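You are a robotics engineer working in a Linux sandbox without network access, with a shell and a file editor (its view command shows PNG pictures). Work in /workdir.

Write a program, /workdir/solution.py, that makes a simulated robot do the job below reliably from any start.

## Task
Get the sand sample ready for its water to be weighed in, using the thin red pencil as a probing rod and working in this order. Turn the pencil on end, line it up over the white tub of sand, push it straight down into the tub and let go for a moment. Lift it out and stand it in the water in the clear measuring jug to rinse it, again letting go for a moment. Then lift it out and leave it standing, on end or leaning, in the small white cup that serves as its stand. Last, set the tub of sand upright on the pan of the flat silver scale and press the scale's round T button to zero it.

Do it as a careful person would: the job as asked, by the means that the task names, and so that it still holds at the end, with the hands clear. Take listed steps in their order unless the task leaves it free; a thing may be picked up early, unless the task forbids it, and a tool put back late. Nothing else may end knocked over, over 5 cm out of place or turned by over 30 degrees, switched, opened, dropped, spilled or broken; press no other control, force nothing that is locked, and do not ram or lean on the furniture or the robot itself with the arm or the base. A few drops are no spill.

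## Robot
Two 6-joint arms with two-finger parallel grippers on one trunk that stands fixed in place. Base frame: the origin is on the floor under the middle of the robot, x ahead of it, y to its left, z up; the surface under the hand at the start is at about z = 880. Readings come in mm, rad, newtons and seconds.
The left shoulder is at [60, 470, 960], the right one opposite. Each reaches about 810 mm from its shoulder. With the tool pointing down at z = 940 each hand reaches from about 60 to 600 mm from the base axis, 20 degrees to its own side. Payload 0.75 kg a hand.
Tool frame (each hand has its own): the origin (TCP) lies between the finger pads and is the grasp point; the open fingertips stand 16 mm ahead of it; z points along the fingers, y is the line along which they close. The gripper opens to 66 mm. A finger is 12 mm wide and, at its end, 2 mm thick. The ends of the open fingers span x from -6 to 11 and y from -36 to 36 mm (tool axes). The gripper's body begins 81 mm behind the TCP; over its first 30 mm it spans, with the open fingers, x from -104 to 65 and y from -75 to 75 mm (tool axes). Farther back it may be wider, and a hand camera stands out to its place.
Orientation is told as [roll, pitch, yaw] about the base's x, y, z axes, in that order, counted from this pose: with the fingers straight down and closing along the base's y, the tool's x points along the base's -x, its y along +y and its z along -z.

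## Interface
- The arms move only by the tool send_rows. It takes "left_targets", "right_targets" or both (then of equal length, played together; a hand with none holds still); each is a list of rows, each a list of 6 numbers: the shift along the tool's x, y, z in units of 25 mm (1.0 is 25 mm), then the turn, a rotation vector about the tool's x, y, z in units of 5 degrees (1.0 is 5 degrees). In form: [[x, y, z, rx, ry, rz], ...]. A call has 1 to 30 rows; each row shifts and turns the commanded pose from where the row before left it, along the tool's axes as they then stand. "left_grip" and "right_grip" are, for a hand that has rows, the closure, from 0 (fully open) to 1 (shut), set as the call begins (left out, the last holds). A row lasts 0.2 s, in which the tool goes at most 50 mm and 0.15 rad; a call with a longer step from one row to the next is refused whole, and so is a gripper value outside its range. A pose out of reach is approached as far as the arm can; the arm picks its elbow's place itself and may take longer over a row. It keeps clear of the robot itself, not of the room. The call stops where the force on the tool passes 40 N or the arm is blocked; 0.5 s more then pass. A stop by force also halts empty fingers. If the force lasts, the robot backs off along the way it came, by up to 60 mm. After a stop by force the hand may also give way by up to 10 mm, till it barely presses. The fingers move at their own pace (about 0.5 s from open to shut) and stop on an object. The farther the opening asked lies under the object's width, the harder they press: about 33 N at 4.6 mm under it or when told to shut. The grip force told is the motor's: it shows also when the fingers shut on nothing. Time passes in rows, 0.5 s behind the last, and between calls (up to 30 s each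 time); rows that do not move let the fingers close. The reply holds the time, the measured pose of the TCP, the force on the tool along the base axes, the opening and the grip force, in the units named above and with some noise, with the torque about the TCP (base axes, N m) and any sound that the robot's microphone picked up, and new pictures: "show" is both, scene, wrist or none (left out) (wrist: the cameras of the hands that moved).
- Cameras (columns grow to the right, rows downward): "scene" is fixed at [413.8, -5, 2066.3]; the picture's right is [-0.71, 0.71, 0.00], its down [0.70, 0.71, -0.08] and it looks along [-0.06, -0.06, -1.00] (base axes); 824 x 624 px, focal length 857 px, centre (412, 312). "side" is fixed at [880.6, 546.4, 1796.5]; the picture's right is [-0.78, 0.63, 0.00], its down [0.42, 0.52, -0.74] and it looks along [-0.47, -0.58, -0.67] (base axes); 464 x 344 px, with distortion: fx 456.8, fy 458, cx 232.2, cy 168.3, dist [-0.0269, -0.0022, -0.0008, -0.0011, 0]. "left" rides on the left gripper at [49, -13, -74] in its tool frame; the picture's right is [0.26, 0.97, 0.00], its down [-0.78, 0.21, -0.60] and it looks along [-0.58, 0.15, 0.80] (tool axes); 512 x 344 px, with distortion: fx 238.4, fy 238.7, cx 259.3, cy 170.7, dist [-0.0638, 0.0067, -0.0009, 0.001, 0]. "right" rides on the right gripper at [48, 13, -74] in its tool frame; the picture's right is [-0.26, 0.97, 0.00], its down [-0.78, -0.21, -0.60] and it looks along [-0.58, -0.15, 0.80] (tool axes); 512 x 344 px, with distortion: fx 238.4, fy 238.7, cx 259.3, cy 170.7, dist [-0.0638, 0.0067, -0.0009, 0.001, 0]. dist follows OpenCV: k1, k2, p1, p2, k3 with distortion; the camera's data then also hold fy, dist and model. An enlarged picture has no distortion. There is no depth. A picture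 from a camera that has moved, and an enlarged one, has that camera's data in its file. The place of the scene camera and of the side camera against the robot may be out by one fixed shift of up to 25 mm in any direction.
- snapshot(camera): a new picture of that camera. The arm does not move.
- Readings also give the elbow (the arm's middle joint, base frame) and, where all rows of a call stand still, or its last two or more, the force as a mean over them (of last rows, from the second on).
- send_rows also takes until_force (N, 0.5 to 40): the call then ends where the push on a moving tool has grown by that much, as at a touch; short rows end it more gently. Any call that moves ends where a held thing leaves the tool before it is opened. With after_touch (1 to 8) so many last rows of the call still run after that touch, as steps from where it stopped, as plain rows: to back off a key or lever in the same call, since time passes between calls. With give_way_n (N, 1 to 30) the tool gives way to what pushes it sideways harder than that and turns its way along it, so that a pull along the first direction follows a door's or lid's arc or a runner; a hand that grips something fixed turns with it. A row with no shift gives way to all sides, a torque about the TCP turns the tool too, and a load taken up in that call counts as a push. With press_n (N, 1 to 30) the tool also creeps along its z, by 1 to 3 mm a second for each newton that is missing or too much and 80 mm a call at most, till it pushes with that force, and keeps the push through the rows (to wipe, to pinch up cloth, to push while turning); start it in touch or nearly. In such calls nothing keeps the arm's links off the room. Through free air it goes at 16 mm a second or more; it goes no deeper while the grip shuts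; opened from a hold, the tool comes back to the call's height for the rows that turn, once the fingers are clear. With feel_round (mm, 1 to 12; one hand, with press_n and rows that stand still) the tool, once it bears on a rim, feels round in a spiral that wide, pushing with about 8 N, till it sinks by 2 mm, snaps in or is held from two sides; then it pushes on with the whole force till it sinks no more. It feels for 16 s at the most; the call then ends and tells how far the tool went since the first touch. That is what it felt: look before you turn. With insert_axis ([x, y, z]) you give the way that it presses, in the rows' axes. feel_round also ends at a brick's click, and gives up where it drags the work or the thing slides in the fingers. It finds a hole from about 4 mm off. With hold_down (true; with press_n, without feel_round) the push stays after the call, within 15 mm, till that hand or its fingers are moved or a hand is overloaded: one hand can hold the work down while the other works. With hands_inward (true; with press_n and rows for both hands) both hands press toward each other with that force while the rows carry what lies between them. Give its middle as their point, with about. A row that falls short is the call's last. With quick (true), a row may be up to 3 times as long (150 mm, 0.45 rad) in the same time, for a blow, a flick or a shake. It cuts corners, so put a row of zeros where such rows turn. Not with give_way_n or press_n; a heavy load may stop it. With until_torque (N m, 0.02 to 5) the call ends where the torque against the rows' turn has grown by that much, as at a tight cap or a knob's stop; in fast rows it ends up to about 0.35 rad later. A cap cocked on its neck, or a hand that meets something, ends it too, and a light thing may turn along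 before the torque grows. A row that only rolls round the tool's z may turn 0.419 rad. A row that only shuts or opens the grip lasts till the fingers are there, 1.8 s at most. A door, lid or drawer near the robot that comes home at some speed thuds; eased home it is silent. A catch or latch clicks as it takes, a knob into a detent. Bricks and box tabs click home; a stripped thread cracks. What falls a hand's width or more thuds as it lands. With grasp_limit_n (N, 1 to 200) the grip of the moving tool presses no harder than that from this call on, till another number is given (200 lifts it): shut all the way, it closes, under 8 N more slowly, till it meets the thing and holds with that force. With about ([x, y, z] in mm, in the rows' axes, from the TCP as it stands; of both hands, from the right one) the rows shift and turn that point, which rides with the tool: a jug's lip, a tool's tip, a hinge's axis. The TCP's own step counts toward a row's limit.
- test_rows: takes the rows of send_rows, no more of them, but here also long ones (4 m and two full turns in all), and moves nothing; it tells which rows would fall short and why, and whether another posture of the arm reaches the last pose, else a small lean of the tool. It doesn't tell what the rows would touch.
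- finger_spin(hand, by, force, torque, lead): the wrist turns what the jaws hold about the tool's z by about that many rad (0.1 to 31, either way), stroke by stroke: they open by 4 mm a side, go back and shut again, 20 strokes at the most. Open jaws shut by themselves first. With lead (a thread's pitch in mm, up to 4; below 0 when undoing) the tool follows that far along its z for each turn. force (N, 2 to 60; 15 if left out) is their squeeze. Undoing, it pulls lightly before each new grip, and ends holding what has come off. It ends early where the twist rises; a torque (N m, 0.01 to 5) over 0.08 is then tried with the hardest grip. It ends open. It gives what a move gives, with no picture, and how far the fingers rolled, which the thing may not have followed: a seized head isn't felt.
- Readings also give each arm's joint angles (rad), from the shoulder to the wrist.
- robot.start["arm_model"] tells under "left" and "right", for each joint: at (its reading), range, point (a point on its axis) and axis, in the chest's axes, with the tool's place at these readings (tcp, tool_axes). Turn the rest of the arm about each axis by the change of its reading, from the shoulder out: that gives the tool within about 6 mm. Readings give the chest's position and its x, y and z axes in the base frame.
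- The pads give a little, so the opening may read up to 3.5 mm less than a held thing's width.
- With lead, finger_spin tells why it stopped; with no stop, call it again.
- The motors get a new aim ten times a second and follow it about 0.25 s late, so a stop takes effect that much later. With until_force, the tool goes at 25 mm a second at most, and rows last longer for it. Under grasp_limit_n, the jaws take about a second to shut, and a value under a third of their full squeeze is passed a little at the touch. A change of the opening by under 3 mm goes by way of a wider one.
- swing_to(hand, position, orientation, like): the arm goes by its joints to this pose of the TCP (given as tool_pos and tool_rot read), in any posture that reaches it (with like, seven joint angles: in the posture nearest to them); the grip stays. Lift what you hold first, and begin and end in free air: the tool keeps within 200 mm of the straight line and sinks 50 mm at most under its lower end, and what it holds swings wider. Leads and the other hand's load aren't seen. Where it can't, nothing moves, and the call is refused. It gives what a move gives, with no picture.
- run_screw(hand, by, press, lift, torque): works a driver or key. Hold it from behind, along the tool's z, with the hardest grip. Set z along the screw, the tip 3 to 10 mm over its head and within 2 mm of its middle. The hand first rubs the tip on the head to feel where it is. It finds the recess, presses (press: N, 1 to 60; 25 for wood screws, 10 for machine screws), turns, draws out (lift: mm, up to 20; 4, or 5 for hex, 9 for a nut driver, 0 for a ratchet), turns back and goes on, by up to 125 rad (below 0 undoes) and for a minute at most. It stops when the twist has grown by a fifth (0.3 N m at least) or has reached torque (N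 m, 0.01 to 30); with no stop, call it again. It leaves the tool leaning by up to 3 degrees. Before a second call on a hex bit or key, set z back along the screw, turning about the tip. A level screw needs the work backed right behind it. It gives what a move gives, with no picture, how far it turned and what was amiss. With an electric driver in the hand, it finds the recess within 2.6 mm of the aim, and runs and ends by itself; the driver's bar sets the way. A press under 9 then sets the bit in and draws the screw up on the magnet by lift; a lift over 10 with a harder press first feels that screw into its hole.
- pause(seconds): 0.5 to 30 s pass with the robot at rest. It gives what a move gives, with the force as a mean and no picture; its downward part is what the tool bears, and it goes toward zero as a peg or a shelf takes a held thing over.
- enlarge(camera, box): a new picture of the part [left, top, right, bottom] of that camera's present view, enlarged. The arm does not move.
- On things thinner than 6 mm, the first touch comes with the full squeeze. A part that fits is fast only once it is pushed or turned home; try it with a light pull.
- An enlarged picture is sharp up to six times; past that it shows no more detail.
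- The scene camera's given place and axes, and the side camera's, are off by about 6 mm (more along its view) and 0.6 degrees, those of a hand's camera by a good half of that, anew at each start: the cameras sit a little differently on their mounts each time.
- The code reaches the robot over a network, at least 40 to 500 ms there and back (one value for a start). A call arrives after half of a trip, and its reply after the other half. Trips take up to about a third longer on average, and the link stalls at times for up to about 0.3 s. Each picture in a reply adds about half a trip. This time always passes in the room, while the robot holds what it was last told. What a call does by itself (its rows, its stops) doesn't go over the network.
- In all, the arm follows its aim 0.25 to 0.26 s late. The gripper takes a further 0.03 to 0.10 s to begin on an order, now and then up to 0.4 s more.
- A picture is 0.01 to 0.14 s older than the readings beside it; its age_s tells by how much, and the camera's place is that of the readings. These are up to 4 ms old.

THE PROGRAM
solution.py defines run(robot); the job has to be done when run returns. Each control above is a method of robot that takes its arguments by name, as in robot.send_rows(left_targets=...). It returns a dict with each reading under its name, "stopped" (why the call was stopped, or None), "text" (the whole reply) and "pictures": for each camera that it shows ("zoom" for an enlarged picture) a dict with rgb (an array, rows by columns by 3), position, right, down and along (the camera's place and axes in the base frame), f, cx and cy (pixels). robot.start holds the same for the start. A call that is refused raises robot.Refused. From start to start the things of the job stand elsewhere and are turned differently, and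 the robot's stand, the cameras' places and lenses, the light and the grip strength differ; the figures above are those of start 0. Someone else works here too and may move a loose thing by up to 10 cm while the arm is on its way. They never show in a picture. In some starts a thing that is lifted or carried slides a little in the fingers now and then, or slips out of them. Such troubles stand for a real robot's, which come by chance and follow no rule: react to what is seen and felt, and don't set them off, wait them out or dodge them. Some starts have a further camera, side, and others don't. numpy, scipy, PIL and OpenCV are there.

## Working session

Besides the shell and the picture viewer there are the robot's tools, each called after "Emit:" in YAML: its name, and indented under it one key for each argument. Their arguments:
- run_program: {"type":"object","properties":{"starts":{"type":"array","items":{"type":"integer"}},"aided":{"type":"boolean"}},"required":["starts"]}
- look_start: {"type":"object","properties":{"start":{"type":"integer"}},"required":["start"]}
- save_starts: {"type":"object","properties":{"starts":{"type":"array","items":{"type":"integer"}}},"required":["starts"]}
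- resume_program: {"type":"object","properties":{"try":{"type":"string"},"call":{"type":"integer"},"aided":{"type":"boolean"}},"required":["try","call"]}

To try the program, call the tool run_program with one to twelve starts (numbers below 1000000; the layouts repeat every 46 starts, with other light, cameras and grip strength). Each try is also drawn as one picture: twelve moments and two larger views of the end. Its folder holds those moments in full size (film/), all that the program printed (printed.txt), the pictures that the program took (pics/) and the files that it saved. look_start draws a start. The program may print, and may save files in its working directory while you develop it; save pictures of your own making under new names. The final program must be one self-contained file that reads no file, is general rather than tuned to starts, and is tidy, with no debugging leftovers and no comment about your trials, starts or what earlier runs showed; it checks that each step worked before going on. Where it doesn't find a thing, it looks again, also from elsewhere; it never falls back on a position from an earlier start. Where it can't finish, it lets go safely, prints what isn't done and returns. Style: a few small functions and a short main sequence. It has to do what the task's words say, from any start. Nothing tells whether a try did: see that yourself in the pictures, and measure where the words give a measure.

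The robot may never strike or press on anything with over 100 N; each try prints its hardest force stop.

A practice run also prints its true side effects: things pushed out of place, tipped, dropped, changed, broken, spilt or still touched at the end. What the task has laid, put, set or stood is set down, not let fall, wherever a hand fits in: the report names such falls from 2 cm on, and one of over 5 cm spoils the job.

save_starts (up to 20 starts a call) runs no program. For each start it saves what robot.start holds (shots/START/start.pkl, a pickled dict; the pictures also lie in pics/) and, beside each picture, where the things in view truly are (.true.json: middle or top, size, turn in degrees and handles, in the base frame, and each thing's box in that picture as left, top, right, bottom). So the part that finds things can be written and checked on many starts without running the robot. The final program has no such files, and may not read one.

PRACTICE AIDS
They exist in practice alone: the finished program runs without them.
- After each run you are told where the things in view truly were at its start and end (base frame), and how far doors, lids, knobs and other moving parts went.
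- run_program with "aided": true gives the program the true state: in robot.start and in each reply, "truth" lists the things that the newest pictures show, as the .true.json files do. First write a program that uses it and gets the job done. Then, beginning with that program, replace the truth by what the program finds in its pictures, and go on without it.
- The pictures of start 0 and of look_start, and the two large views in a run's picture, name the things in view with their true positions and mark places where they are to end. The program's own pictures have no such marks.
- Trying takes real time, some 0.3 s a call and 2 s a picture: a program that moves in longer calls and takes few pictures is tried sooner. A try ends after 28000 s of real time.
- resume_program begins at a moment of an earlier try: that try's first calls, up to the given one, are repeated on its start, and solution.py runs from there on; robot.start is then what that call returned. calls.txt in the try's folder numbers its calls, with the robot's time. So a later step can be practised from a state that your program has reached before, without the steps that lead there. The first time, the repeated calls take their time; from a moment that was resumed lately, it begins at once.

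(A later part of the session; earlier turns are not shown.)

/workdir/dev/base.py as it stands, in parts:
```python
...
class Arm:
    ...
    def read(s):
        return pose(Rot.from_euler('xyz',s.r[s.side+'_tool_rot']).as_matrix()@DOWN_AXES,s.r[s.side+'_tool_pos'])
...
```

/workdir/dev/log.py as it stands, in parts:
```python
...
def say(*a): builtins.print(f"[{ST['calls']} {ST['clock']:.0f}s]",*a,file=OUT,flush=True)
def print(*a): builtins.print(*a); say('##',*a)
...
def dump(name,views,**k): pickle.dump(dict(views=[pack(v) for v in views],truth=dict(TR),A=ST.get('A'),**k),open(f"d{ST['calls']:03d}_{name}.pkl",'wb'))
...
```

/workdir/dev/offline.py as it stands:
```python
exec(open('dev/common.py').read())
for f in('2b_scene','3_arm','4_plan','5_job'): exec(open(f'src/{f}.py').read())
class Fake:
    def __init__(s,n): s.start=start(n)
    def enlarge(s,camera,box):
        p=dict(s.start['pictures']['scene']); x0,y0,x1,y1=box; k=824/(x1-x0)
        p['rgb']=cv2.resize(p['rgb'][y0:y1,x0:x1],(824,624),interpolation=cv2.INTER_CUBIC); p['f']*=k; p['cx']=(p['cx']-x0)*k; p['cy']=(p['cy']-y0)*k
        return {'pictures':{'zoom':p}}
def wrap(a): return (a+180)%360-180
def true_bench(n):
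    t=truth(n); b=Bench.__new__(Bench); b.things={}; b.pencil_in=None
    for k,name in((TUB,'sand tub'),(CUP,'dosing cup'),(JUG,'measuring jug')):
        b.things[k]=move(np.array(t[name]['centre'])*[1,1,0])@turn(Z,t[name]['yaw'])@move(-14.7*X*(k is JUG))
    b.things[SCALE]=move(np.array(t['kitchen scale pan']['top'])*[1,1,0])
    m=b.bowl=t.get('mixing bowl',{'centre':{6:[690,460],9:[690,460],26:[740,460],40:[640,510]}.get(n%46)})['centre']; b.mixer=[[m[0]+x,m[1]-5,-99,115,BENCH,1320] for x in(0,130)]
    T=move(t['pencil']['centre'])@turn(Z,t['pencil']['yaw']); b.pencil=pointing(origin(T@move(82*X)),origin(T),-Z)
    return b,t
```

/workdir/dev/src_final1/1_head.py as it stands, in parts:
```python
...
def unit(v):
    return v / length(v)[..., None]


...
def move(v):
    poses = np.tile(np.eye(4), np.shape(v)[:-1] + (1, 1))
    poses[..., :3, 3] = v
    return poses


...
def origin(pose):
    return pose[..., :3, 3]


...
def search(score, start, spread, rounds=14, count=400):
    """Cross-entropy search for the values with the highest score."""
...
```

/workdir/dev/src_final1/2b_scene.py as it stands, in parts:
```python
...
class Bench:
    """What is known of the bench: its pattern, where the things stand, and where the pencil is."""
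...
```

```bash
cd /workdir; for s in 302 307 309; do echo "== $s"; ls runs/031_start$s/pics | head -40 | tr '\n' ' '; echo; head -45 runs/031_start$s/calls.txt | cut -c1-140; done; cat dev/chk.py
```

```text
== 302
000_left.json 000_left.png 000_right.json 000_right.png 000_scene.json 000_scene.png 000_side.json 000_side.png 003_zoom.json 003_zoom.png 004_zoom.json 004_zoom.png 005_zoom.json 005_zoom.png 006_zoom.json 006_zoom.png 009_left.json 009_left.png 012_left.json 012_left.png 016_left.json 016_left.png 021_right.json 021_right.png 024_right.json 024_right.png 028_right.json 028_right.png 031_zoom.json 031_zoom.png 032_zoom.json 032_zoom.png 033_zoom.json 033_zoom.png 034_zoom.json 034_zoom.png 037_left.json 037_left.png 042_left.json 042_left.png 
1 1.8 s send_rows
2 3.6 s send_rows
3 3.8 s enlarge
4 4.0 s enlarge
5 4.2 s enlarge
6 4.4 s enlarge
7 8.5 s send_rows
8 9.5 s send_rows
9 15.0 s send_rows
10 16.0 s send_rows
11 22.8 s send_rows
12 25.8 s send_rows
13 26.8 s send_rows
14 32.1 s send_rows
15 37.9 s send_rows
16 38.9 s send_rows
17 44.5 s send_rows
18 45.5 s send_rows
19 52.2 s send_rows
20 55.2 s send_rows
21 56.2 s send_rows
22 61.6 s send_rows
23 64.5 s enlarge
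24 64.7 s enlarge
25 64.9 s enlarge
26 65.1 s enlarge
27 74.8 s send_rows
28 75.8 s send_rows
29 78.3 s send_rows
30 79.7 s send_rows
31 80.6 s send_rows
32 81.6 s send_rows
33 84.2 s send_rows
34 86.0 s send_rows
35 87.4 s send_rows
36 88.7 s send_rows
37 89.9 s send_rows
38 95.6 s send_rows
39 95.7 s enlarge
40 95.9 s enlarge
41 96.1 s enlarge
42 96.3 s enlarge
43 104.7 s send_rows
44 105.8 s send_rows
45 107.8 s send_rows
== 307
000_left.json 000_left.png 000_right.json 000_right.png 000_scene.json 000_scene.png 000_side.json 000_side.png 003_zoom.json 003_zoom.png 004_zoom.json 004_zoom.png 005_zoom.json 005_zoom.png 006_zoom.json 006_zoom.png 009_left.json 009_left.png 012_left.json 012_left.png 016_left.json 016_left.png 021_right.json 021_right.png 024_right.json 024_right.png 028_right.json 028_right.png 031_zoom.json 031_zoom.png 032_zoom.json 032_zoom.png 033_zoom.json 033_zoom.png 034_zoom.json 034_zoom.png 037_left.json 037_left.png 040_left.json 040_left.png 
1 1.8 s send_rows
2 3.6 s send_rows
3 3.6 s enlarge
4 3.8 s enlarge
5 3.9 s enlarge
6 4.0 s enlarge
7 8.5 s send_rows
8 9.4 s send_rows
9 14.8 s send_rows
10 15.8 s send_rows
11 22.5 s send_rows
12 25.4 s send_rows
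13 26.4 s send_rows
14 31.6 s send_rows
15 37.9 s send_rows
16 38.8 s send_rows
17 44.2 s send_rows
18 45.2 s send_rows
19 51.8 s send_rows
20 54.8 s send_rows
21 55.7 s send_rows
22 60.9 s send_rows
23 63.3 s enlarge
24 63.5 s enlarge
25 63.6 s enlarge
26 63.7 s enlarge
27 69.5 s send_rows
28 70.5 s send_rows
29 72.5 s send_rows
30 73.8 s send_rows
31 74.8 s send_rows
32 76.9 s send_rows
33 78.7 s send_rows
34 80.0 s send_rows
35 81.2 s send_rows
36 82.3 s send_rows
37 85.5 s send_rows
38 85.6 s enlarge
39 85.7 s enlarge
40 85.8 s enlarge
41 85.9 s enlarge
42 91.9 s send_rows
43 92.9 s send_rows
44 94.9 s send_rows
45 96.2 s send_rows
== 309
000_left.json 000_left.png 000_right.json 000_right.png 000_scene.json 000_scene.png 000_side.json 000_side.png 003_zoom.json 003_zoom.png 004_zoom.json 004_zoom.png 005_zoom.json 005_zoom.png 006_zoom.json 006_zoom.png 009_left.json 009_left.png 012_left.json 012_left.png 016_left.json 016_left.png 021_right.json 021_right.png 024_right.json 024_right.png 028_right.json 028_right.png 031_zoom.json 031_zoom.png 032_zoom.json 032_zoom.png 033_zoom.json 033_zoom.png 034_zoom.json 034_zoom.png 037_left.json 037_left.png 045_left.json 045_left.png 
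1 1.8 s send_rows
2 3.6 s send_rows
3 3.6 s enlarge
4 3.8 s enlarge
5 3.9 s enlarge
6 4.0 s enlarge
7 8.5 s send_rows
8 9.4 s send_rows
9 14.9 s send_rows
10 15.8 s send_rows
11 22.5 s send_rows
12 25.4 s send_rows
13 26.4 s send_rows
14 31.7 s send_rows
15 37.3 s send_rows
16 38.3 s send_rows
17 43.7 s send_rows
18 44.7 s send_rows
19 51.3 s send_rows
20 54.3 s send_rows
21 55.3 s send_rows
22 60.5 s send_rows
23 63.8 s enlarge
24 63.9 s enlarge
25 64.0 s enlarge
26 64.2 s enlarge
27 74.3 s send_rows
28 75.2 s send_rows
29 77.2 s send_rows
30 78.6 s send_rows
31 79.4 s send_rows
32 80.2 s send_rows
33 80.9 s send_rows
34 81.7 s send_rows
35 82.7 s send_rows
36 84.7 s send_rows
37 86.5 s send_rows
38 87.8 s send_rows
39 89.0 s send_rows
40 90.2 s send_rows
41 96.3 s send_rows
42 96.4 s enlarge
43 96.5 s enlarge
44 96.7 s enlarge
45 96.8 s enlarge
import sys,glob,re,json,cv2,numpy as np
rows=[]
for d in sorted(glob.glob(f'runs/{sys.argv[1]}*'),key=lambda d:int(d.split('start')[1])):
    P=sorted(glob.glob(d+'/pics/*.png'),key=lambda f:int(f.split('/')[-1].split('_')[0])); P=[p for p in P if '/000_' not in p]
    kind=[p.split('_')[-1][:-4] for p in P]; out=[]
    for i in range(2,len(P)-4):
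        if kind[i]!='zoom' and kind[i-1] not in('zoom',kind[i]) and kind[i+1:i+5]==['zoom']*4:
            im=cv2.imread(P[i]); im=im[0:250,156:356] if im[0,0] is not None else im; out.append(im)
    z=cv2.imread([p for p in P if 'zoom' in p][-1]); out=out[-3:]
    while len(out)<3: out.append(np.zeros((250,200,3),np.uint8))
    g=cv2.GaussianBlur(z.min(-1),(0,0),25); y,x=np.unravel_index(g.argmax(),g.shape)
    m=cv2.morphologyEx(np.uint8(z.min(-1)>0.85*g.max()),cv2.MORPH_CLOSE,np.ones((15,15))); n,l,st,c=cv2.connectedComponentsWithStats(m); k=1+st[1:,4].argmax(); x,y=st[k,0]+st[k,2]//2,st[k,1]+st[k,3]//2
    x,y=np.clip(x-125,0,824-250),np.clip(y-125,0,624-250); out.append(z[y:y+250,x:x+250])
    r=np.hstack(out); cv2.putText(r,d.split('start')[1],(3,16),0,0.6,(0,255,255),2); rows.append(r)
while len(rows)%2: rows.append(rows[0]*0)
cv2.imwrite('dev/a.png',np.vstack([np.hstack(rows[i:i+2]) for i in range(0,len(rows),2)]))
```

```bash
cd /workdir; cat > dev/mv.py <<'E'
import sys,glob,cv2,numpy as np
rows=[]
for s in sys.argv[2:]:
    d=f'runs/{sys.argv[1]}_start{s}'
    P=sorted(glob.glob(d+'/pics/*_zoom.png'),key=lambda f:int(f.split('/')[-1].split('_')[0]))
    def ov(k):
        q=[cv2.imread(p) for p in P[4*k:4*k+4]]
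        return cv2.resize(np.vstack([np.hstack(q[:2]),np.hstack(q[2:])]),(660,500),interpolation=cv2.INTER_AREA)
    r=np.hstack([ov(1),ov(2)]); cv2.putText(r,s,(3,20),0,0.7,(0,255,255),2); rows.append(r)
cv2.imwrite('dev/a.png',np.vstack(rows))
E
python3 dev/mv.py 031 302 307 309
```

```text
(no output)
```

View /workdir/dev/a.png

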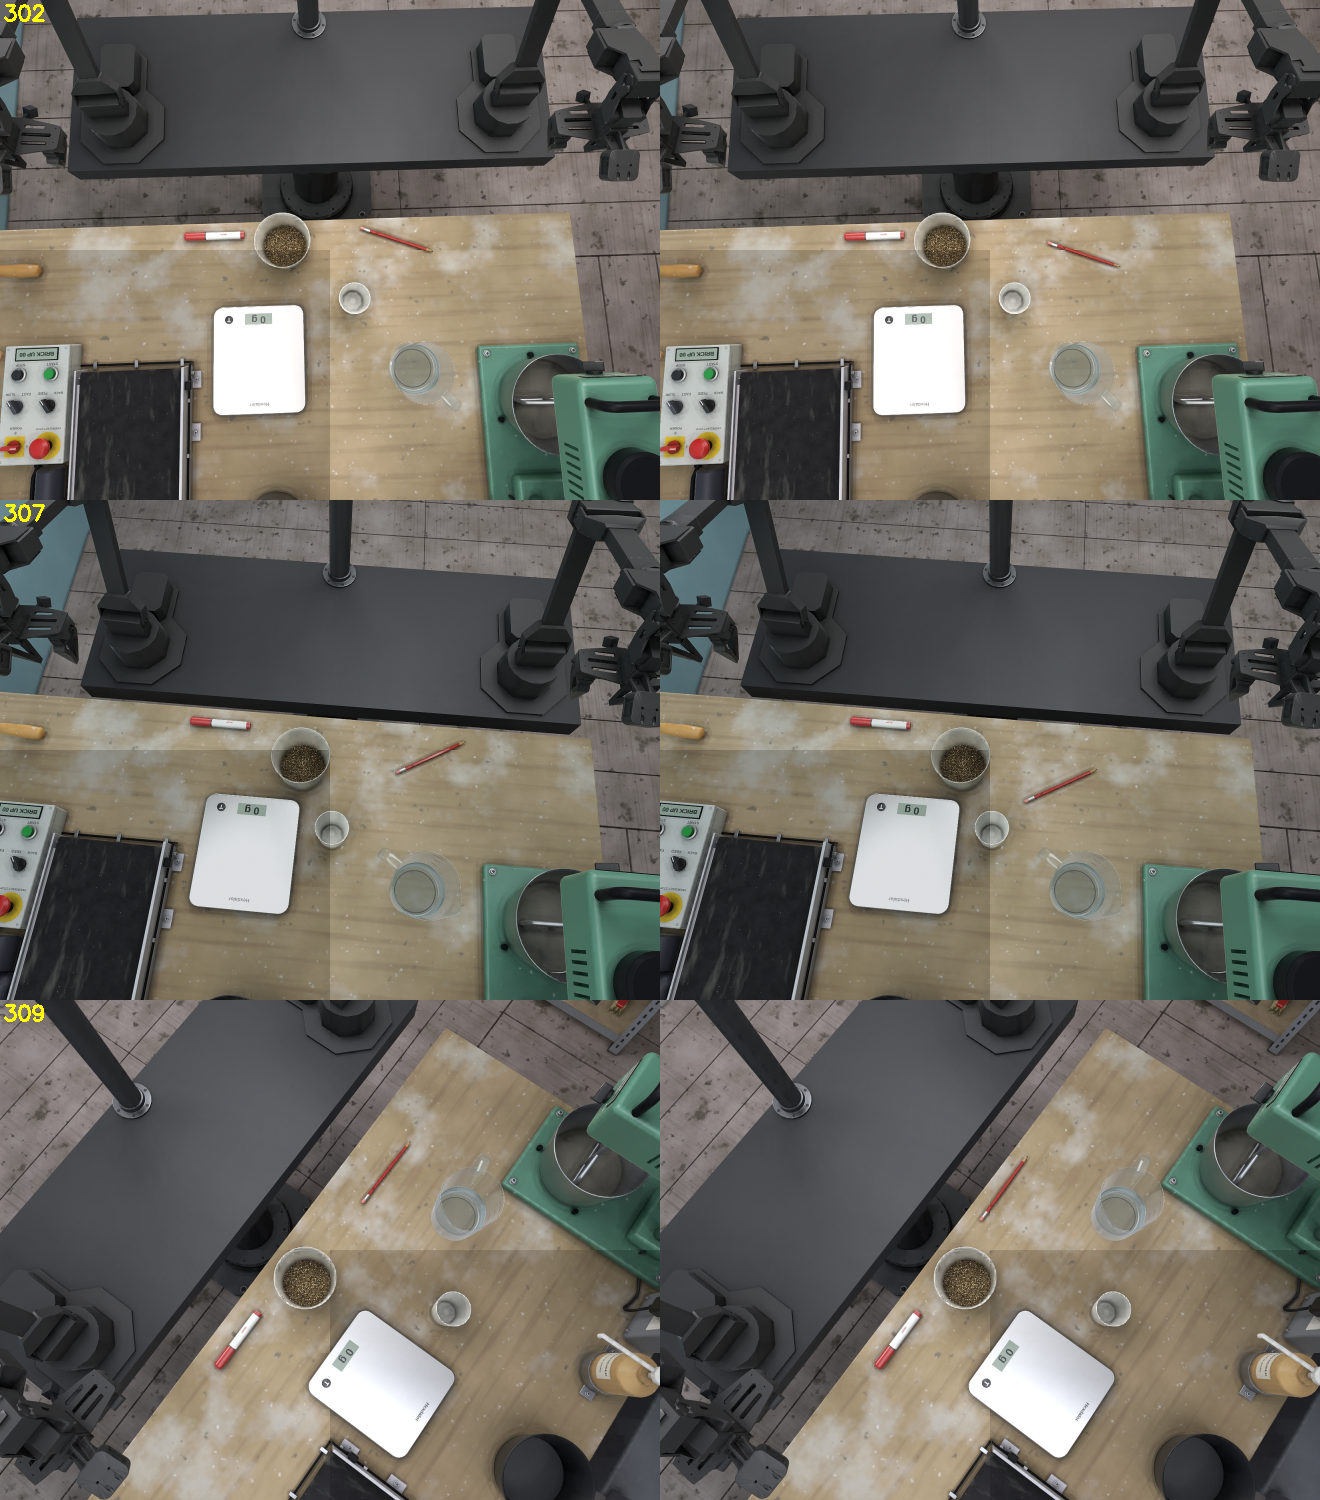

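```bash
cd /workdir; ls dev runs | tr '\n' ' '; echo; cat dev/o1.py; cat dev/log.py; cat build.sh
```

```text
dev: a.png b.png base.py chk.py common.py exp1.py exp2.py exp3.py exp4.py exp5.py exp6.py exp7.py fingers.py grid.py h1.py h2.npy h2.py h3.py inj.py inj0.py j1.py j2.py j3.py l3.py l4.py l5.py l6.py lag.py learn.py learn2.py loc.py loc0.py loc2.py log.py lst.py m1.png m2.png mkinj.py mont.py mv.py o1.py o1a.txt o1b.txt o1c.txt o1d.txt o1e.txt o1f.txt o2.py o3.py o4.py o5.py o6.py o7.py o8.py o9.py off.npy off3.npy offline.py p1.py p2.py pan.py show.py sil.py src_ctx4 src_ctx5 src_ctx6 src_final1 state.pkl sum.py t.py t.txt t1.py t2.py t3.py tail0.py  runs: 004_start1 005_start1 005_start47 005_start93 006_start1 007_start23 007_start7 008_start1 009_start1 010_start1 011_start1 012_start1 013_start1 014_start1 015_start1 015_start47 015_start93 016_start47 017_start47 018_start47 019_start47 020_start47 021_start1 021_start2 021_start30 021_start9 022_start2 023_start10 023_start11 023_start12 023_start3 023_start4 023_start5 023_start6 023_start8 024_start11 025_start13 025_start14 025_start15 025_start16 025_start17 025_start18 025_start19 025_start20 025_start21 025_start22 026_start11 026_start13 026_start15 026_start20 027_start23 027_start24 027_start25 027_start26 027_start27 027_start28 027_start29 027_start31 027_start32 027_start33 027_start34 027_start35 028_start0 028_start36 028_start37 028_start38 028_start39 028_start40 028_start41 028_start42 028_start43 028_start44 028_start45 028_start7 029_start0 029_start30 029_start38 029_start44 029_start7 029_start9 030_start101 030_start114 030_start127 030_start140 030_start153 030_start166 030_start179 030_start192 030_start205 030_start218 030_start231 030_start244 031_start300 031_start301 031_start302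 031_start303 031_start304 031_start305 031_start306 031_start307 031_start308 031_start309 031_start310 031_start311 
exec(open('dev/offline.py').read())
for n in eval(sys.argv[1]):
    b,t=true_bench(n); f=Fake(n); arms=[Arm(f,s) for s in('left','right')]; out=[]; t0=time.time()
    for a in arms: a.q=PARKED
    tilt=lambda T:int(np.degrees(np.arccos(np.clip(-T[2,2],-1,1))))
    try:
        for v in VESSELS:
            a,h=plan_pick(b,arms,v); a.q=a.joints(lifted_out(b,a,b.pencil@h,h,b.pencil_in)); a.hold=h; pk=b.pencil@h; b.pencil_in=None
            g=plan_stand(b,a,v); P=g@np.linalg.inv(h); c=stand_options(b,a,h,v)[1].min()
            out.append(f"{a.side[0]} al{tilt(h)}{'u' if h[2,0]>0 else 'd'} s{placed(h,np.array([[PAD,0,9]]))[0,2]:.0f} t{tilt(pk)}>{tilt(g)} c{c:.1f}")
            if v is TUB: P=tipped(P,origin(P),P[:3,2],30)
            b.pencil,b.pencil_in=pointing(origin(P),origin(P@move(Z)),-Z),v
            plan_watch(b,arms[a.side=="left"],a,b.place(v)+v.rim*Z)
        a,h,fin,side=plan_tub(b,arms); out.append(f"{a.side[0]} t{tilt(h)}{'u' if h[2,0]>0 else 'd'} side{side} turn{length(twist(h,fin)):.0f} short{length(origin(fin@np.linalg.inv(h))):.0f}")
        fx=[[b.bowl[0]-130+150+d,b.bowl[1]-745-150,-99,150,BENCH,950] for d in(-40,0,80,160)]; mk=t['marker pen']['centre']; mk=[[mk[0],mk[1]+d,-99,11,BENCH,899] for d in range(-60,61,15)]
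        pth=[move(b.place(TUB))@h]+carry_path(move(b.place(TUB))@h,move(b.place(SCALE)+18*Z)@fin,side)+[move(b.place(SCALE)+18*Z)@fin]
        pth=np.array([p for u,w in zip(pth,pth[1:]) for p in steps(u,w,15,5)]); out.append('belt%.0f mark%.0f low%.0f'%(clearance(pth,hand_body(48)[54:],np.array(fx)-[0,0,0,0,0,0]).min(),clearance(pth,hand_body(48),mk).min(),(placed(pth,hand_body(48)[54:,:3])[...,2]-hand_body(48)[54:,3]).min()))
        for v in(TUB,SCALE): plan_watch(b,arms[a.side=="left"],a,b.place(v)+v.rim*Z)
        b.things[TUB]=move(b.place(SCALE)+18*Z); a,p=plan_press(b,arms); out.append(f"{a.side[0]} t{tilt(p)}")
    except Trouble as e: out.append('!! '+str(e))
    print(n,' | '.join(out),f'{time.time()-t0:.0f}s',flush=True)


# ======== dev logging
import pickle,time,traceback,builtins
np.set_printoptions(suppress=True,precision=1,linewidth=170)
ARMS=[]; OUT=open('out.txt','w'); TR={}; ST=dict(calls=0,clock=0,bench=None,pics=0)
def say(*a): builtins.print(f"[{ST['calls']} {ST['clock']:.0f}s]",*a,file=OUT,flush=True)
def print(*a): builtins.print(*a); say('##',*a)
NAMES={TUB:'sand tub',JUG:'measuring jug',CUP:'dosing cup',SCALE:'kitchen scale pan'}
class Spy:
    def __init__(s,r): s.r=r; s.start=r.start; s.Refused=r.Refused; s.note(r.start)
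    def note(s,r):
        for x in r.get('truth',[]):
            o=TR.get(x['name']); k='centre' if 'centre' in x else 'top'
            if o and x['name']!='pencil' and k in x and length(np.subtract(o[k],x[k]))>3: say('   truth moved',x['name'],o[k],'->',x[k]) if not any(len(a.load)==len(TUB_BODY) for a in ARMS) else 0
            if o and x['name']=='pencil' and length(np.subtract(o[k],x[k]))>15 and not any(a.hold is not None for a in ARMS): say('   pencil moved',o[k],'->',x[k],[origin(a.pose) for a in ARMS])
            TR[x['name']]=x
        ST['clock']=r.get('clock',ST['clock'])
    def __getattr__(s,n):
        def f(**k):
            r=getattr(s.r,n)(**k); ST['calls']+=1; s.note(r)
            if r.get('stopped'): say('   STOP',r['stopped'])
            return r
        return f
def true_place(k):
    t=TR[NAMES[k]]
    if k is SCALE: return np.array(t['top'])*[1,1,0]
    return origin(move(np.array(t['centre'])*[1,1,0])@turn(Z,t['yaw'])@move(-14.7*X*(k is JUG)))
def offs(p):
    "scene frame minus true frame, near p"
    A=ST.get('A'); return np.r_[np.r_[p[:2],1]@A,0] if A is not None else np.zeros(3)
def tp(P):
    lean=np.degrees(np.arccos(np.clip(P[2,2],-1,1))); c=origin(P@move(82*Z)); s=f"c{c} lean {lean:.0f} az {bearing(P[:3,2]):.0f}"
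    if 'pencil' in TR:
        t=TR['pencil']; lo,hi=t['foot_top_z']; tl=np.degrees(np.arccos(np.clip((hi-lo-8)/164,0,1)))
        s+=f" | err {c-offs(c)-t['centre']} true lean {tl:.0f} az {(t['yaw'])%360-180:.0f} lo {lo:.0f}"
    return s
def wrapf(o,n,after,before=None):
    f=o[n] if isinstance(o,dict) else getattr(o,n)
    def g(*a,**k):
        if before: before(*a,**k)
        r=f(*a,**k)
        if after: after(r,*a,**k)
        return r
    o.__setitem__(n,g) if isinstance(o,dict) else setattr(o,n,g)
def draw(name,views,pts):
    ims=[]
    for v in views:
        u=v.pixels(pts); im=v.rgb
        if im.shape[1]>600:
            c=np.clip(u.mean(0)-[256,172],0,np.array(im.shape[1::-1])-[512,344]).astype(int); im=im[c[1]:c[1]+344,c[0]:c[0]+512]; u=u-c
        im=cv2.resize(im,None,fx=1.5,fy=1.5,interpolation=cv2.INTER_CUBIC)
        for p in u*1.5: 
            if abs(p).max()<3000: cv2.circle(im,tuple(int(x) for x in p),1,(0,255,255),-1)
        ims.append(im)
    cv2.imwrite(f"v{ST['calls']:03d}_{name}.jpg",np.hstack(ims)[...,::-1])
G=globals()
wrapf(Arm,'__init__',lambda r,a,*k:ARMS.append(a))
def a_survey(r,b,v):
    ST['bench']=b
    if 'A' not in ST and all(n in TR for n in NAMES.values()):
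        P=np.array([b.place(k)[:2] for k in NAMES]); T=np.array([true_place(k)[:2] for k in NAMES]); z=P@[1,1j]; w=(P-T)@[1,1j]
        c=np.linalg.lstsq(np.c_[z,np.ones(4)],w,rcond=None)[0]; ST['A']=np.array([[c[0].real,c[0].imag],[-c[0].imag,c[0].real],[c[1].real,c[1].imag]])
    say('survey',*[f"{k.name}{b.place(k)}" for k in b.things],'jugyaw %.0f'%bearing(b.things[JUG][:3,0]),TR.get(NAMES[JUG],{}).get('yaw'),'sunk %.1f'%b.sunk)
wrapf(Bench,'survey',a_survey)
def b_learn(a,b,v,q): ST['pre']=a.pose_at(q),len(a.sights)
def a_learn(r,a,b,v,q):
    p,n=ST['pre']; P=a.pose_at(q); say('  learn',a.side,origin(P)-origin(p),'%.1fdeg'%length(twist(p,P)),'' if len(a.sights)>n else 'NO MATCH',a.errors if len(a.sights)==3 else '')
wrapf(Arm,'learn',a_learn,b_learn)
wrapf(G,'mount_camera',lambda r,v,c,m:say('mount',origin(r)-origin(c)))
def pack(v): return dict(jpg=cv2.imencode('.png',v.rgb)[1],pose=v.pose,focal=v.focal,centre=v.centre,dist=v.dist)
def dump(name,views,**k): pickle.dump(dict(views=[pack(v) for v in views],truth=dict(TR),A=ST.get('A'),**k),open(f"d{ST['calls']:03d}_{name}.pkl",'wb'))
wrapf(G,'fit_held',None,lambda views,tool,hold:dump('held',views,tool=tool,hold=hold))
wrapf(G,'plan_watch',lambda r,b,a,o,p:say('  watch',a.side,r.round(),'side-on %.2f'%abs(unit(origin(a.pose_at(r))-p)@o.pose[:3,1])))
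def a_fo(r,views,k,places,lift=0):
    ST.setdefault('fo',[]).append(f"{origin(r[0])[:2]} {r[1]:.2f}")
wrapf(G,'fit_outline',a_fo)
_check=Bench.check
def check(b,k,views):
    ST['fo']=[]; old=b.place(k).copy()
    try: _check(b,k,views)
    finally:
        say('  check',k.name,ST['fo'],'shift',b.place(k)-old,'err',b.place(k)-offs(b.place(k))-true_place(k) if NAMES[k] in TR else '','yaw %.0f'%bearing(b.things[k][:3,0]))
        draw(k.name,views,placed(b.things[k],OUTLINES[k][0]))
Bench.check=check
def a_fp(r,views,guesses,spread,doubt=None,axes=np.eye(4)):
    if r[1]<0.16 and spread[0]==3: return
    e=placed(axes,r[0]); P=pointing(*e,X+.1*Y); say('  fit_pencil %.2f'%r[1],[round(float(pencil_match([v],e[None],2.5)[0]),2) for v in views],tp(P))
    draw('pencil%d'%len(ST.setdefault('n',[])),views,placed(P,np.outer([0,40,80,120,146,159,168],Z))); ST['n'].append(0)
wrapf(G,'fit_pencil',a_fp)
tl=lambda T:int(np.degrees(np.arccos(np.clip(-T[2,2],-1,1))))
wrapf(G,'plan_pick',lambda r,b,arms,t:say('PICK for',t.name,r[0].side,'al',tl(r[1]),'u' if r[1][2,0]>0 else 'd','s%.0f'%placed(r[1],np.array([[PAD,0,9]]))[0,2],'tilt',tl(b.pencil@r[1])))
wrapf(G,'plan_stand',lambda r,b,a,v:say('STAND',v.name,'tilt',tl(r),'q',a.joints(r).round(),'az %.0f'%bearing((r@np.linalg.inv(a.hold))[:3,2])))
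wrapf(G,'plan_tub',lambda r,b,arms:say('TUB',r[0].side,'tilt',tl(r[1]),'side',r[3],'short',origin(r[2]@np.linalg.inv(r[1]))))
wrapf(Arm,'grip',lambda r,a,w,*k:say('  grip',a.side,w,'->',a.width,'tcp',origin(a.pose)))
wrapf(Arm,'carry',lambda r,a,h,b:say('  hold',origin(np.linalg.inv(h)@move(151*Z)) if len(b)==15 else origin(h),'al',tl(h),'ytilt %.1f'%np.degrees(h[2,1]),'w',a.width))
wrapf(Arm,'settle',lambda r,a,*k:say('  settle',origin(a.pose)-origin(a.pose_at(a.q)),'w',a.width))
wrapf(Arm,'ease',None,lambda a:say('  ease at',origin(a.pose),'short',origin(a.pose)-origin(a.pose_at(a.q)),'F',a.reply[a.side+'_wrist_force'],tp(a.pose@np.linalg.inv(a.hold)) if len(a.load)==15 else TR['sand tub']['foot_top_z'] if len(a.load) else ''))
def a_disp(r,v,s):
    z=ST.setdefault('zero',r); say('  zero %.2f'%cv2.matchTemplate(r,z[10:-10,10:-10],cv2.TM_CCOEFF_NORMED).max()); cv2.imwrite(f"zero{ST['calls']}.png",np.uint8(np.exp(np.hstack([z,r]))-10))
wrapf(G,'display',a_disp)
wrapf(G,'find_mixer',lambda r,v:ST.update(mixer=r))
wrapf(G,'get_ready',lambda r,b,a:say('mixer err',(np.array(b.mixer[0][:2])-offs(np.array(b.mixer[0][:3]))[:2]-TR['mixing bowl']['centre'][:2]) if b.mixer and 'mixing bowl' in TR else b.mixer))
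_run=run
def run(robot):
    try: _run(Spy(robot))
    except Exception: say(traceback.format_exc()); builtins.print('CRASH')
    say('end cpu %.0f'%time.process_time())
#!/bin/sh
cat src/*.py "$@" > solution.py && python3 -m py_compile solution.py && wc -l solution.py
```

```bash
cd /workdir; grep -l "no longer" runs/*/printed.txt | while read f; do grep -H "no longer" $f | cut -c1-170; done | tail -60
```

```text
runs/020_start47/printed.txt:While rinsing the pencil: the pencil is no longer where it was
runs/021_start2/printed.txt:While probing the sand: the pencil is no longer where it was
runs/021_start2/printed.txt:While rinsing the pencil: the pencil is no longer where it was
runs/021_start2/printed.txt:While rinsing the pencil: the pencil is no longer where it was
runs/021_start9/printed.txt:While rinsing the pencil: the pencil is no longer where it was
runs/023_start5/printed.txt:While standing the pencil in its cup: the pencil is no longer where it was
runs/023_start5/printed.txt:While standing the pencil in its cup: the pencil is no longer where it was
runs/023_start6/printed.txt:While probing the sand: the pencil is no longer where it was
runs/025_start14/printed.txt:While probing the sand: the pencil is no longer where it was
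runs/027_start26/printed.txt:While probing the sand: the pencil is no longer where it was
runs/028_start42/printed.txt:While probing the sand: the tub is no longer where it was
runs/028_start43/printed.txt:While rinsing the pencil: the jug is no longer where it was
runs/029_start0/printed.txt:While setting the tub on the scale: the tub is no longer where it was
runs/029_start44/printed.txt:While standing the pencil in its cup: the cup is no longer where it was
runs/031_start302/printed.txt:While probing the sand: the pencil is no longer where it was
runs/031_start303/printed.txt:While standing the pencil in its cup: the pencil is no longer where it was
runs/031_start307/printed.txt:While probing the sand: the pencil is no longer where it was
runs/031_start309/printed.txt:While probing the sand: the pencil is no longer where it was
```

```bash
cd /workdir; python3 - <<'E'
import glob,re
for f in sorted(glob.glob('runs/02[3-9]*/out.txt')+glob.glob('runs/030*/out.txt')):
    L=open(f).read().split('\n'); 
    for i,l in enumerate(L):
        if 'PICK for cup' in l:
            out=[]
            for m in L[i+1:i+16]:
                if 'fit_pencil' in m: out.append(re.search(r'\[(-?0\.[^\]]*)\]',m.split('fit_pencil')[1]).group(1))
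                if '-> ' in m and 'grip' in m and ' 0 ->' in m: break
                if '##' in m: out.append('ALARM'); break
            print(f.split('/')[1],l.split('cup')[1],'|',' / '.join(out))
E
```

```text
023_start10  left al 45 u s159 tilt 56 | 0.47, 0.5, 0.5 / 0.55 / 0.48, 0.48, 0.51, 0.5 / 0.53
023_start11  left al 45 u s159 tilt 56 | 0.57, 0.4, 0.45 / 0.46 / 0.57, 0.39, 0.45, 0.41 / 0.48
023_start12  left al 45 u s159 tilt 56 | 0.61, 0.67, 0.47 / 0.51 / 0.61, 0.67, 0.48, 0.42 / 0.44
023_start3  left al 45 u s159 tilt 56 | 0.5, 0.72, 0.4 / 0.41 / 0.5, 0.72, 0.4, 0.37 / 0.5
023_start4  left al 45 u s159 tilt 56 | 0.51, 0.47, 0.43 / 0.52 / 0.51, 0.47, 0.43, 0.43 / 0.51
023_start5  left al 45 u s159 tilt 55 | 0.53, 0.55, 0.27 / 0.51 / ALARM
023_start5  left al 45 u s159 tilt 56 | 0.58, 0.3 / 0.53 / ALARM
023_start5  left al 45 u s159 tilt 56 | 0.57, 0.31 / 0.51 / 0.4, 0.42, 0.39 / 0.49
023_start6  left al 45 u s159 tilt 44 | 0.51, 0.78, 0.63 / 0.63 / 0.51, 0.77, 0.63, 0.55 / 0.57
023_start8  left al 45 u s159 tilt 58 | 0.45, 0.57, 0.47 / 0.48 / 0.45, 0.57, 0.47, 0.46 / 0.46
025_start13  left al 45 u s159 tilt 40 | 0.55, 0.74, 0.63 / 0.55, 0.75, 0.63, 0.58
025_start14  left al 45 u s159 tilt 47 | 0.49, 0.76, 0.49 / 0.48, 0.76, 0.5, 0.44
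025_start15  left al 60 u s144 tilt 25 | 0.52, 0.65, 0.76 / 0.51, 0.65, 0.76, 0.72
025_start16  left al 45 u s159 tilt 58 | 0.49, 0.43, 0.47 / 0.49, 0.42, 0.47, 0.46
025_start17  left al 60 d s119 tilt 24 | 0.39, 0.57, 0.53 / 0.36, 0.54, 0.53, 0.58
025_start18  left al 45 u s159 tilt 55 | 0.49, 0.45, 0.37 / 0.48, 0.45, 0.37, 0.38
025_start19  left al 45 u s159 tilt 57 | 0.46, 0.6, 0.45 / 0.45, 0.6, 0.45, 0.43
025_start20  left al 29 u s160 tilt 42 | 0.53, 0.75, 0.24 / 0.53, 0.75, 0.24, 0.27
025_start21  left al 45 u s159 tilt 56 | 0.53, 0.52, 0.39 / 0.53, 0.5, 0.4, 0.39
027_start23  left al 45 u s159 tilt 58 | 0.53, 0.55, 0.48 / 0.53, 0.55, 0.48, 0.49
027_start24  left al 45 u s159 tilt 51 | 0.48, 0.71, 0.49 / 0.48, 0.71, 0.49, 0.44
027_start25  left al 45 u s159 tilt 58 | 0.52, 0.36, 0.47 / 0.52, 0.35, 0.47, 0.47
027_start26  left al 45 u s159 tilt 59 | 0.56, 0.65, 0.36 / 0.56, 0.64, 0.37, 0.34
027_start27  left al 45 u s159 tilt 44 | 0.54, 0.7, 0.52 / 0.54, 0.69, 0.53, 0.48
027_start28  left al 45 u s159 tilt 58 | 0.51, 0.58, 0.46 / 0.5, 0.58, 0.47, 0.43
027_start29  left al 45 u s159 tilt 58 | 0.54, 0.64, 0.45 / 0.54, 0.64, 0.46, 0.43
027_start31  left al 45 u s159 tilt 58 | 0.5, 0.5, 0.47 / 0.5, 0.49, 0.47, 0.45
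027_start32  left al 45 u s159 tilt 58 | 0.54, 0.75, 0.5 / 0.53, 0.74, 0.5, 0.5
027_start33  left al 45 u s159 tilt 59 | 0.59, 0.73, 0.31 / 0.59, 0.73, 0.31, 0.3
027_start34  left al 29 u s160 tilt 44 | 0.6, 0.51, 0.21 / 0.6, 0.5, 0.22, 0.24
027_start35  left al 45 u s159 tilt 59 | 0.51, 0.56, 0.5 / 0.51, 0.56, 0.5, 0.46
028_start36  left al 45 u s159 tilt 58 | 0.53, 0.73, 0.42 / 0.52, 0.72, 0.43, 0.44
028_start37  left al 45 u s159 tilt 58 | 0.54, 0.64, 0.42 / 0.54, 0.64, 0.43, 0.41
028_start38  left al 45 u s159 tilt 58 | 0.54, 0.55, 0.44 / 0.54, 0.51, 0.46, 0.4
028_start39  left al 45 u s159 tilt 46 | 0.5, 0.83, 0.55 / 0.49, 0.81, 0.56, 0.46
028_start40  left al 45 u s159 tilt 57 | 0.5, 0.75, 0.4 / 0.49, 0.74, 0.42, 0.38
028_start41  left al 45 u s159 tilt 54 | 0.61, 0.7, 0.55 / 0.61, 0.69, 0.55, 0.53
028_start41  left al 75 u s141 tilt 46 | 0.66, 0.77 / 0.65, 0.77, 0.75
028_start42  left al 45 u s159 tilt 46 | 0.54, 0.85, 0.66 / 0.54, 0.84, 0.67, 0.54
028_start43  left al 45 u s159 tilt 48 | 0.58, 0.74, 0.57 / 0.58, 0.73, 0.57, 0.51
028_start45  left al 45 u s159 tilt 58 | 0.54, 0.66, 0.49 / 0.53, 0.66, 0.49, 0.46
029_start0  left al 60 u s159 tilt 65 | 0.56, 0.72, 0.61 / 0.55, 0.71, 0.61, 0.57
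029_start30  right al 60 u s159 tilt 71 | 0.5, 0.67, 0.56 / 0.51, 0.66, 0.56, 0.55
029_start38  left al 60 u s159 tilt 73 | 0.54, 0.58, 0.63 / 0.54, 0.57, 0.64, 0.63
029_start44  left al 45 u s159 tilt 57 | 0.56, 0.49, 0.5 / 0.55, 0.48, 0.5, 0.47
029_start7  left al 45 u s159 tilt 58 | 0.53, 0.66, 0.44 / 0.53, 0.66, 0.44, 0.38
029_start7  left al 45 u s159 tilt 58 | 0.55, 0.65, 0.46 / 0.55, 0.65, 0.46, 0.42
029_start9  left al 60 u s159 tilt 66 | 0.6, 0.5, 0.59 / 0.6, 0.48, 0.6, 0.59
030_start101  left al 60 u s159 tilt 65 | 0.59, 0.56, 0.59 / 0.59, 0.54, 0.6, 0.58
030_start114  left al 60 u s159 tilt 72 | 0.51, 0.74, 0.52 / 0.51, 0.73, 0.52, 0.51
030_start127  left al 60 u s159 tilt 74 | 0.56, 0.62, 0.67 / 0.56, 0.62, 0.67, 0.64
030_start140  left al 45 u s159 tilt 57 | 0.58, 0.69, 0.56 / 0.58, 0.69, 0.56, 0.48
030_start153  left al 45 u s159 tilt 56 | 0.65, 0.44, 0.52 / 0.65, 0.43, 0.52, 0.48
030_start166  left al 45 u s159 tilt 58 | 0.54, 0.44, 0.47 / 0.54, 0.44, 0.48, 0.45
030_start179  left al 45 u s159 tilt 44 | 0.46, 0.77, 0.64 / 0.46, 0.76, 0.64, 0.57
030_start192  left al 45 u s159 tilt 56 | 0.52, 0.42, 0.45 / 0.51, 0.4, 0.48, 0.44
030_start205  left al 60 u s159 tilt 73 | 0.5, 0.69, 0.59 / 0.5, 0.68, 0.6, 0.6
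030_start218  left al 45 u s159 tilt 52 | 0.53, 0.75, 0.54 / 0.53, 0.75, 0.54, 0.49
030_start231  left al 45 u s159 tilt 44 | 0.56, 0.78, 0.61 / 0.55, 0.78, 0.62, 0.51
030_start244  left al 45 u s159 tilt 46 | 0.51, 0.7, 0.58 / 0.51, 0.71, 0.58, 0.52
```

```bash
cd /workdir
cat > dev/log2.py <<'E'

_cp=Bench.check_pencil
def check_pencil(b,view):
    ang=np.degrees(np.arccos(abs(unit(origin(view.pose)-origin(b.pencil@move(150*Z)))@b.pencil[:3,2])))
    if b.pencil_in: dump('cp',b.pencil_views+[view],pencil=b.pencil,vessel=b.pencil_in.name,things={k.name:v for k,v in b.things.items()})
    say('  CHECK_PENCIL in',b.pencil_in and b.pencil_in.name,'view angle %.0f'%ang)
    return _cp(b,view)
Bench.check_pencil=check_pencil
E
LC_ALL=C ./build.sh dev/log.py dev/log2.py
```

```text
1225 solution.py
```

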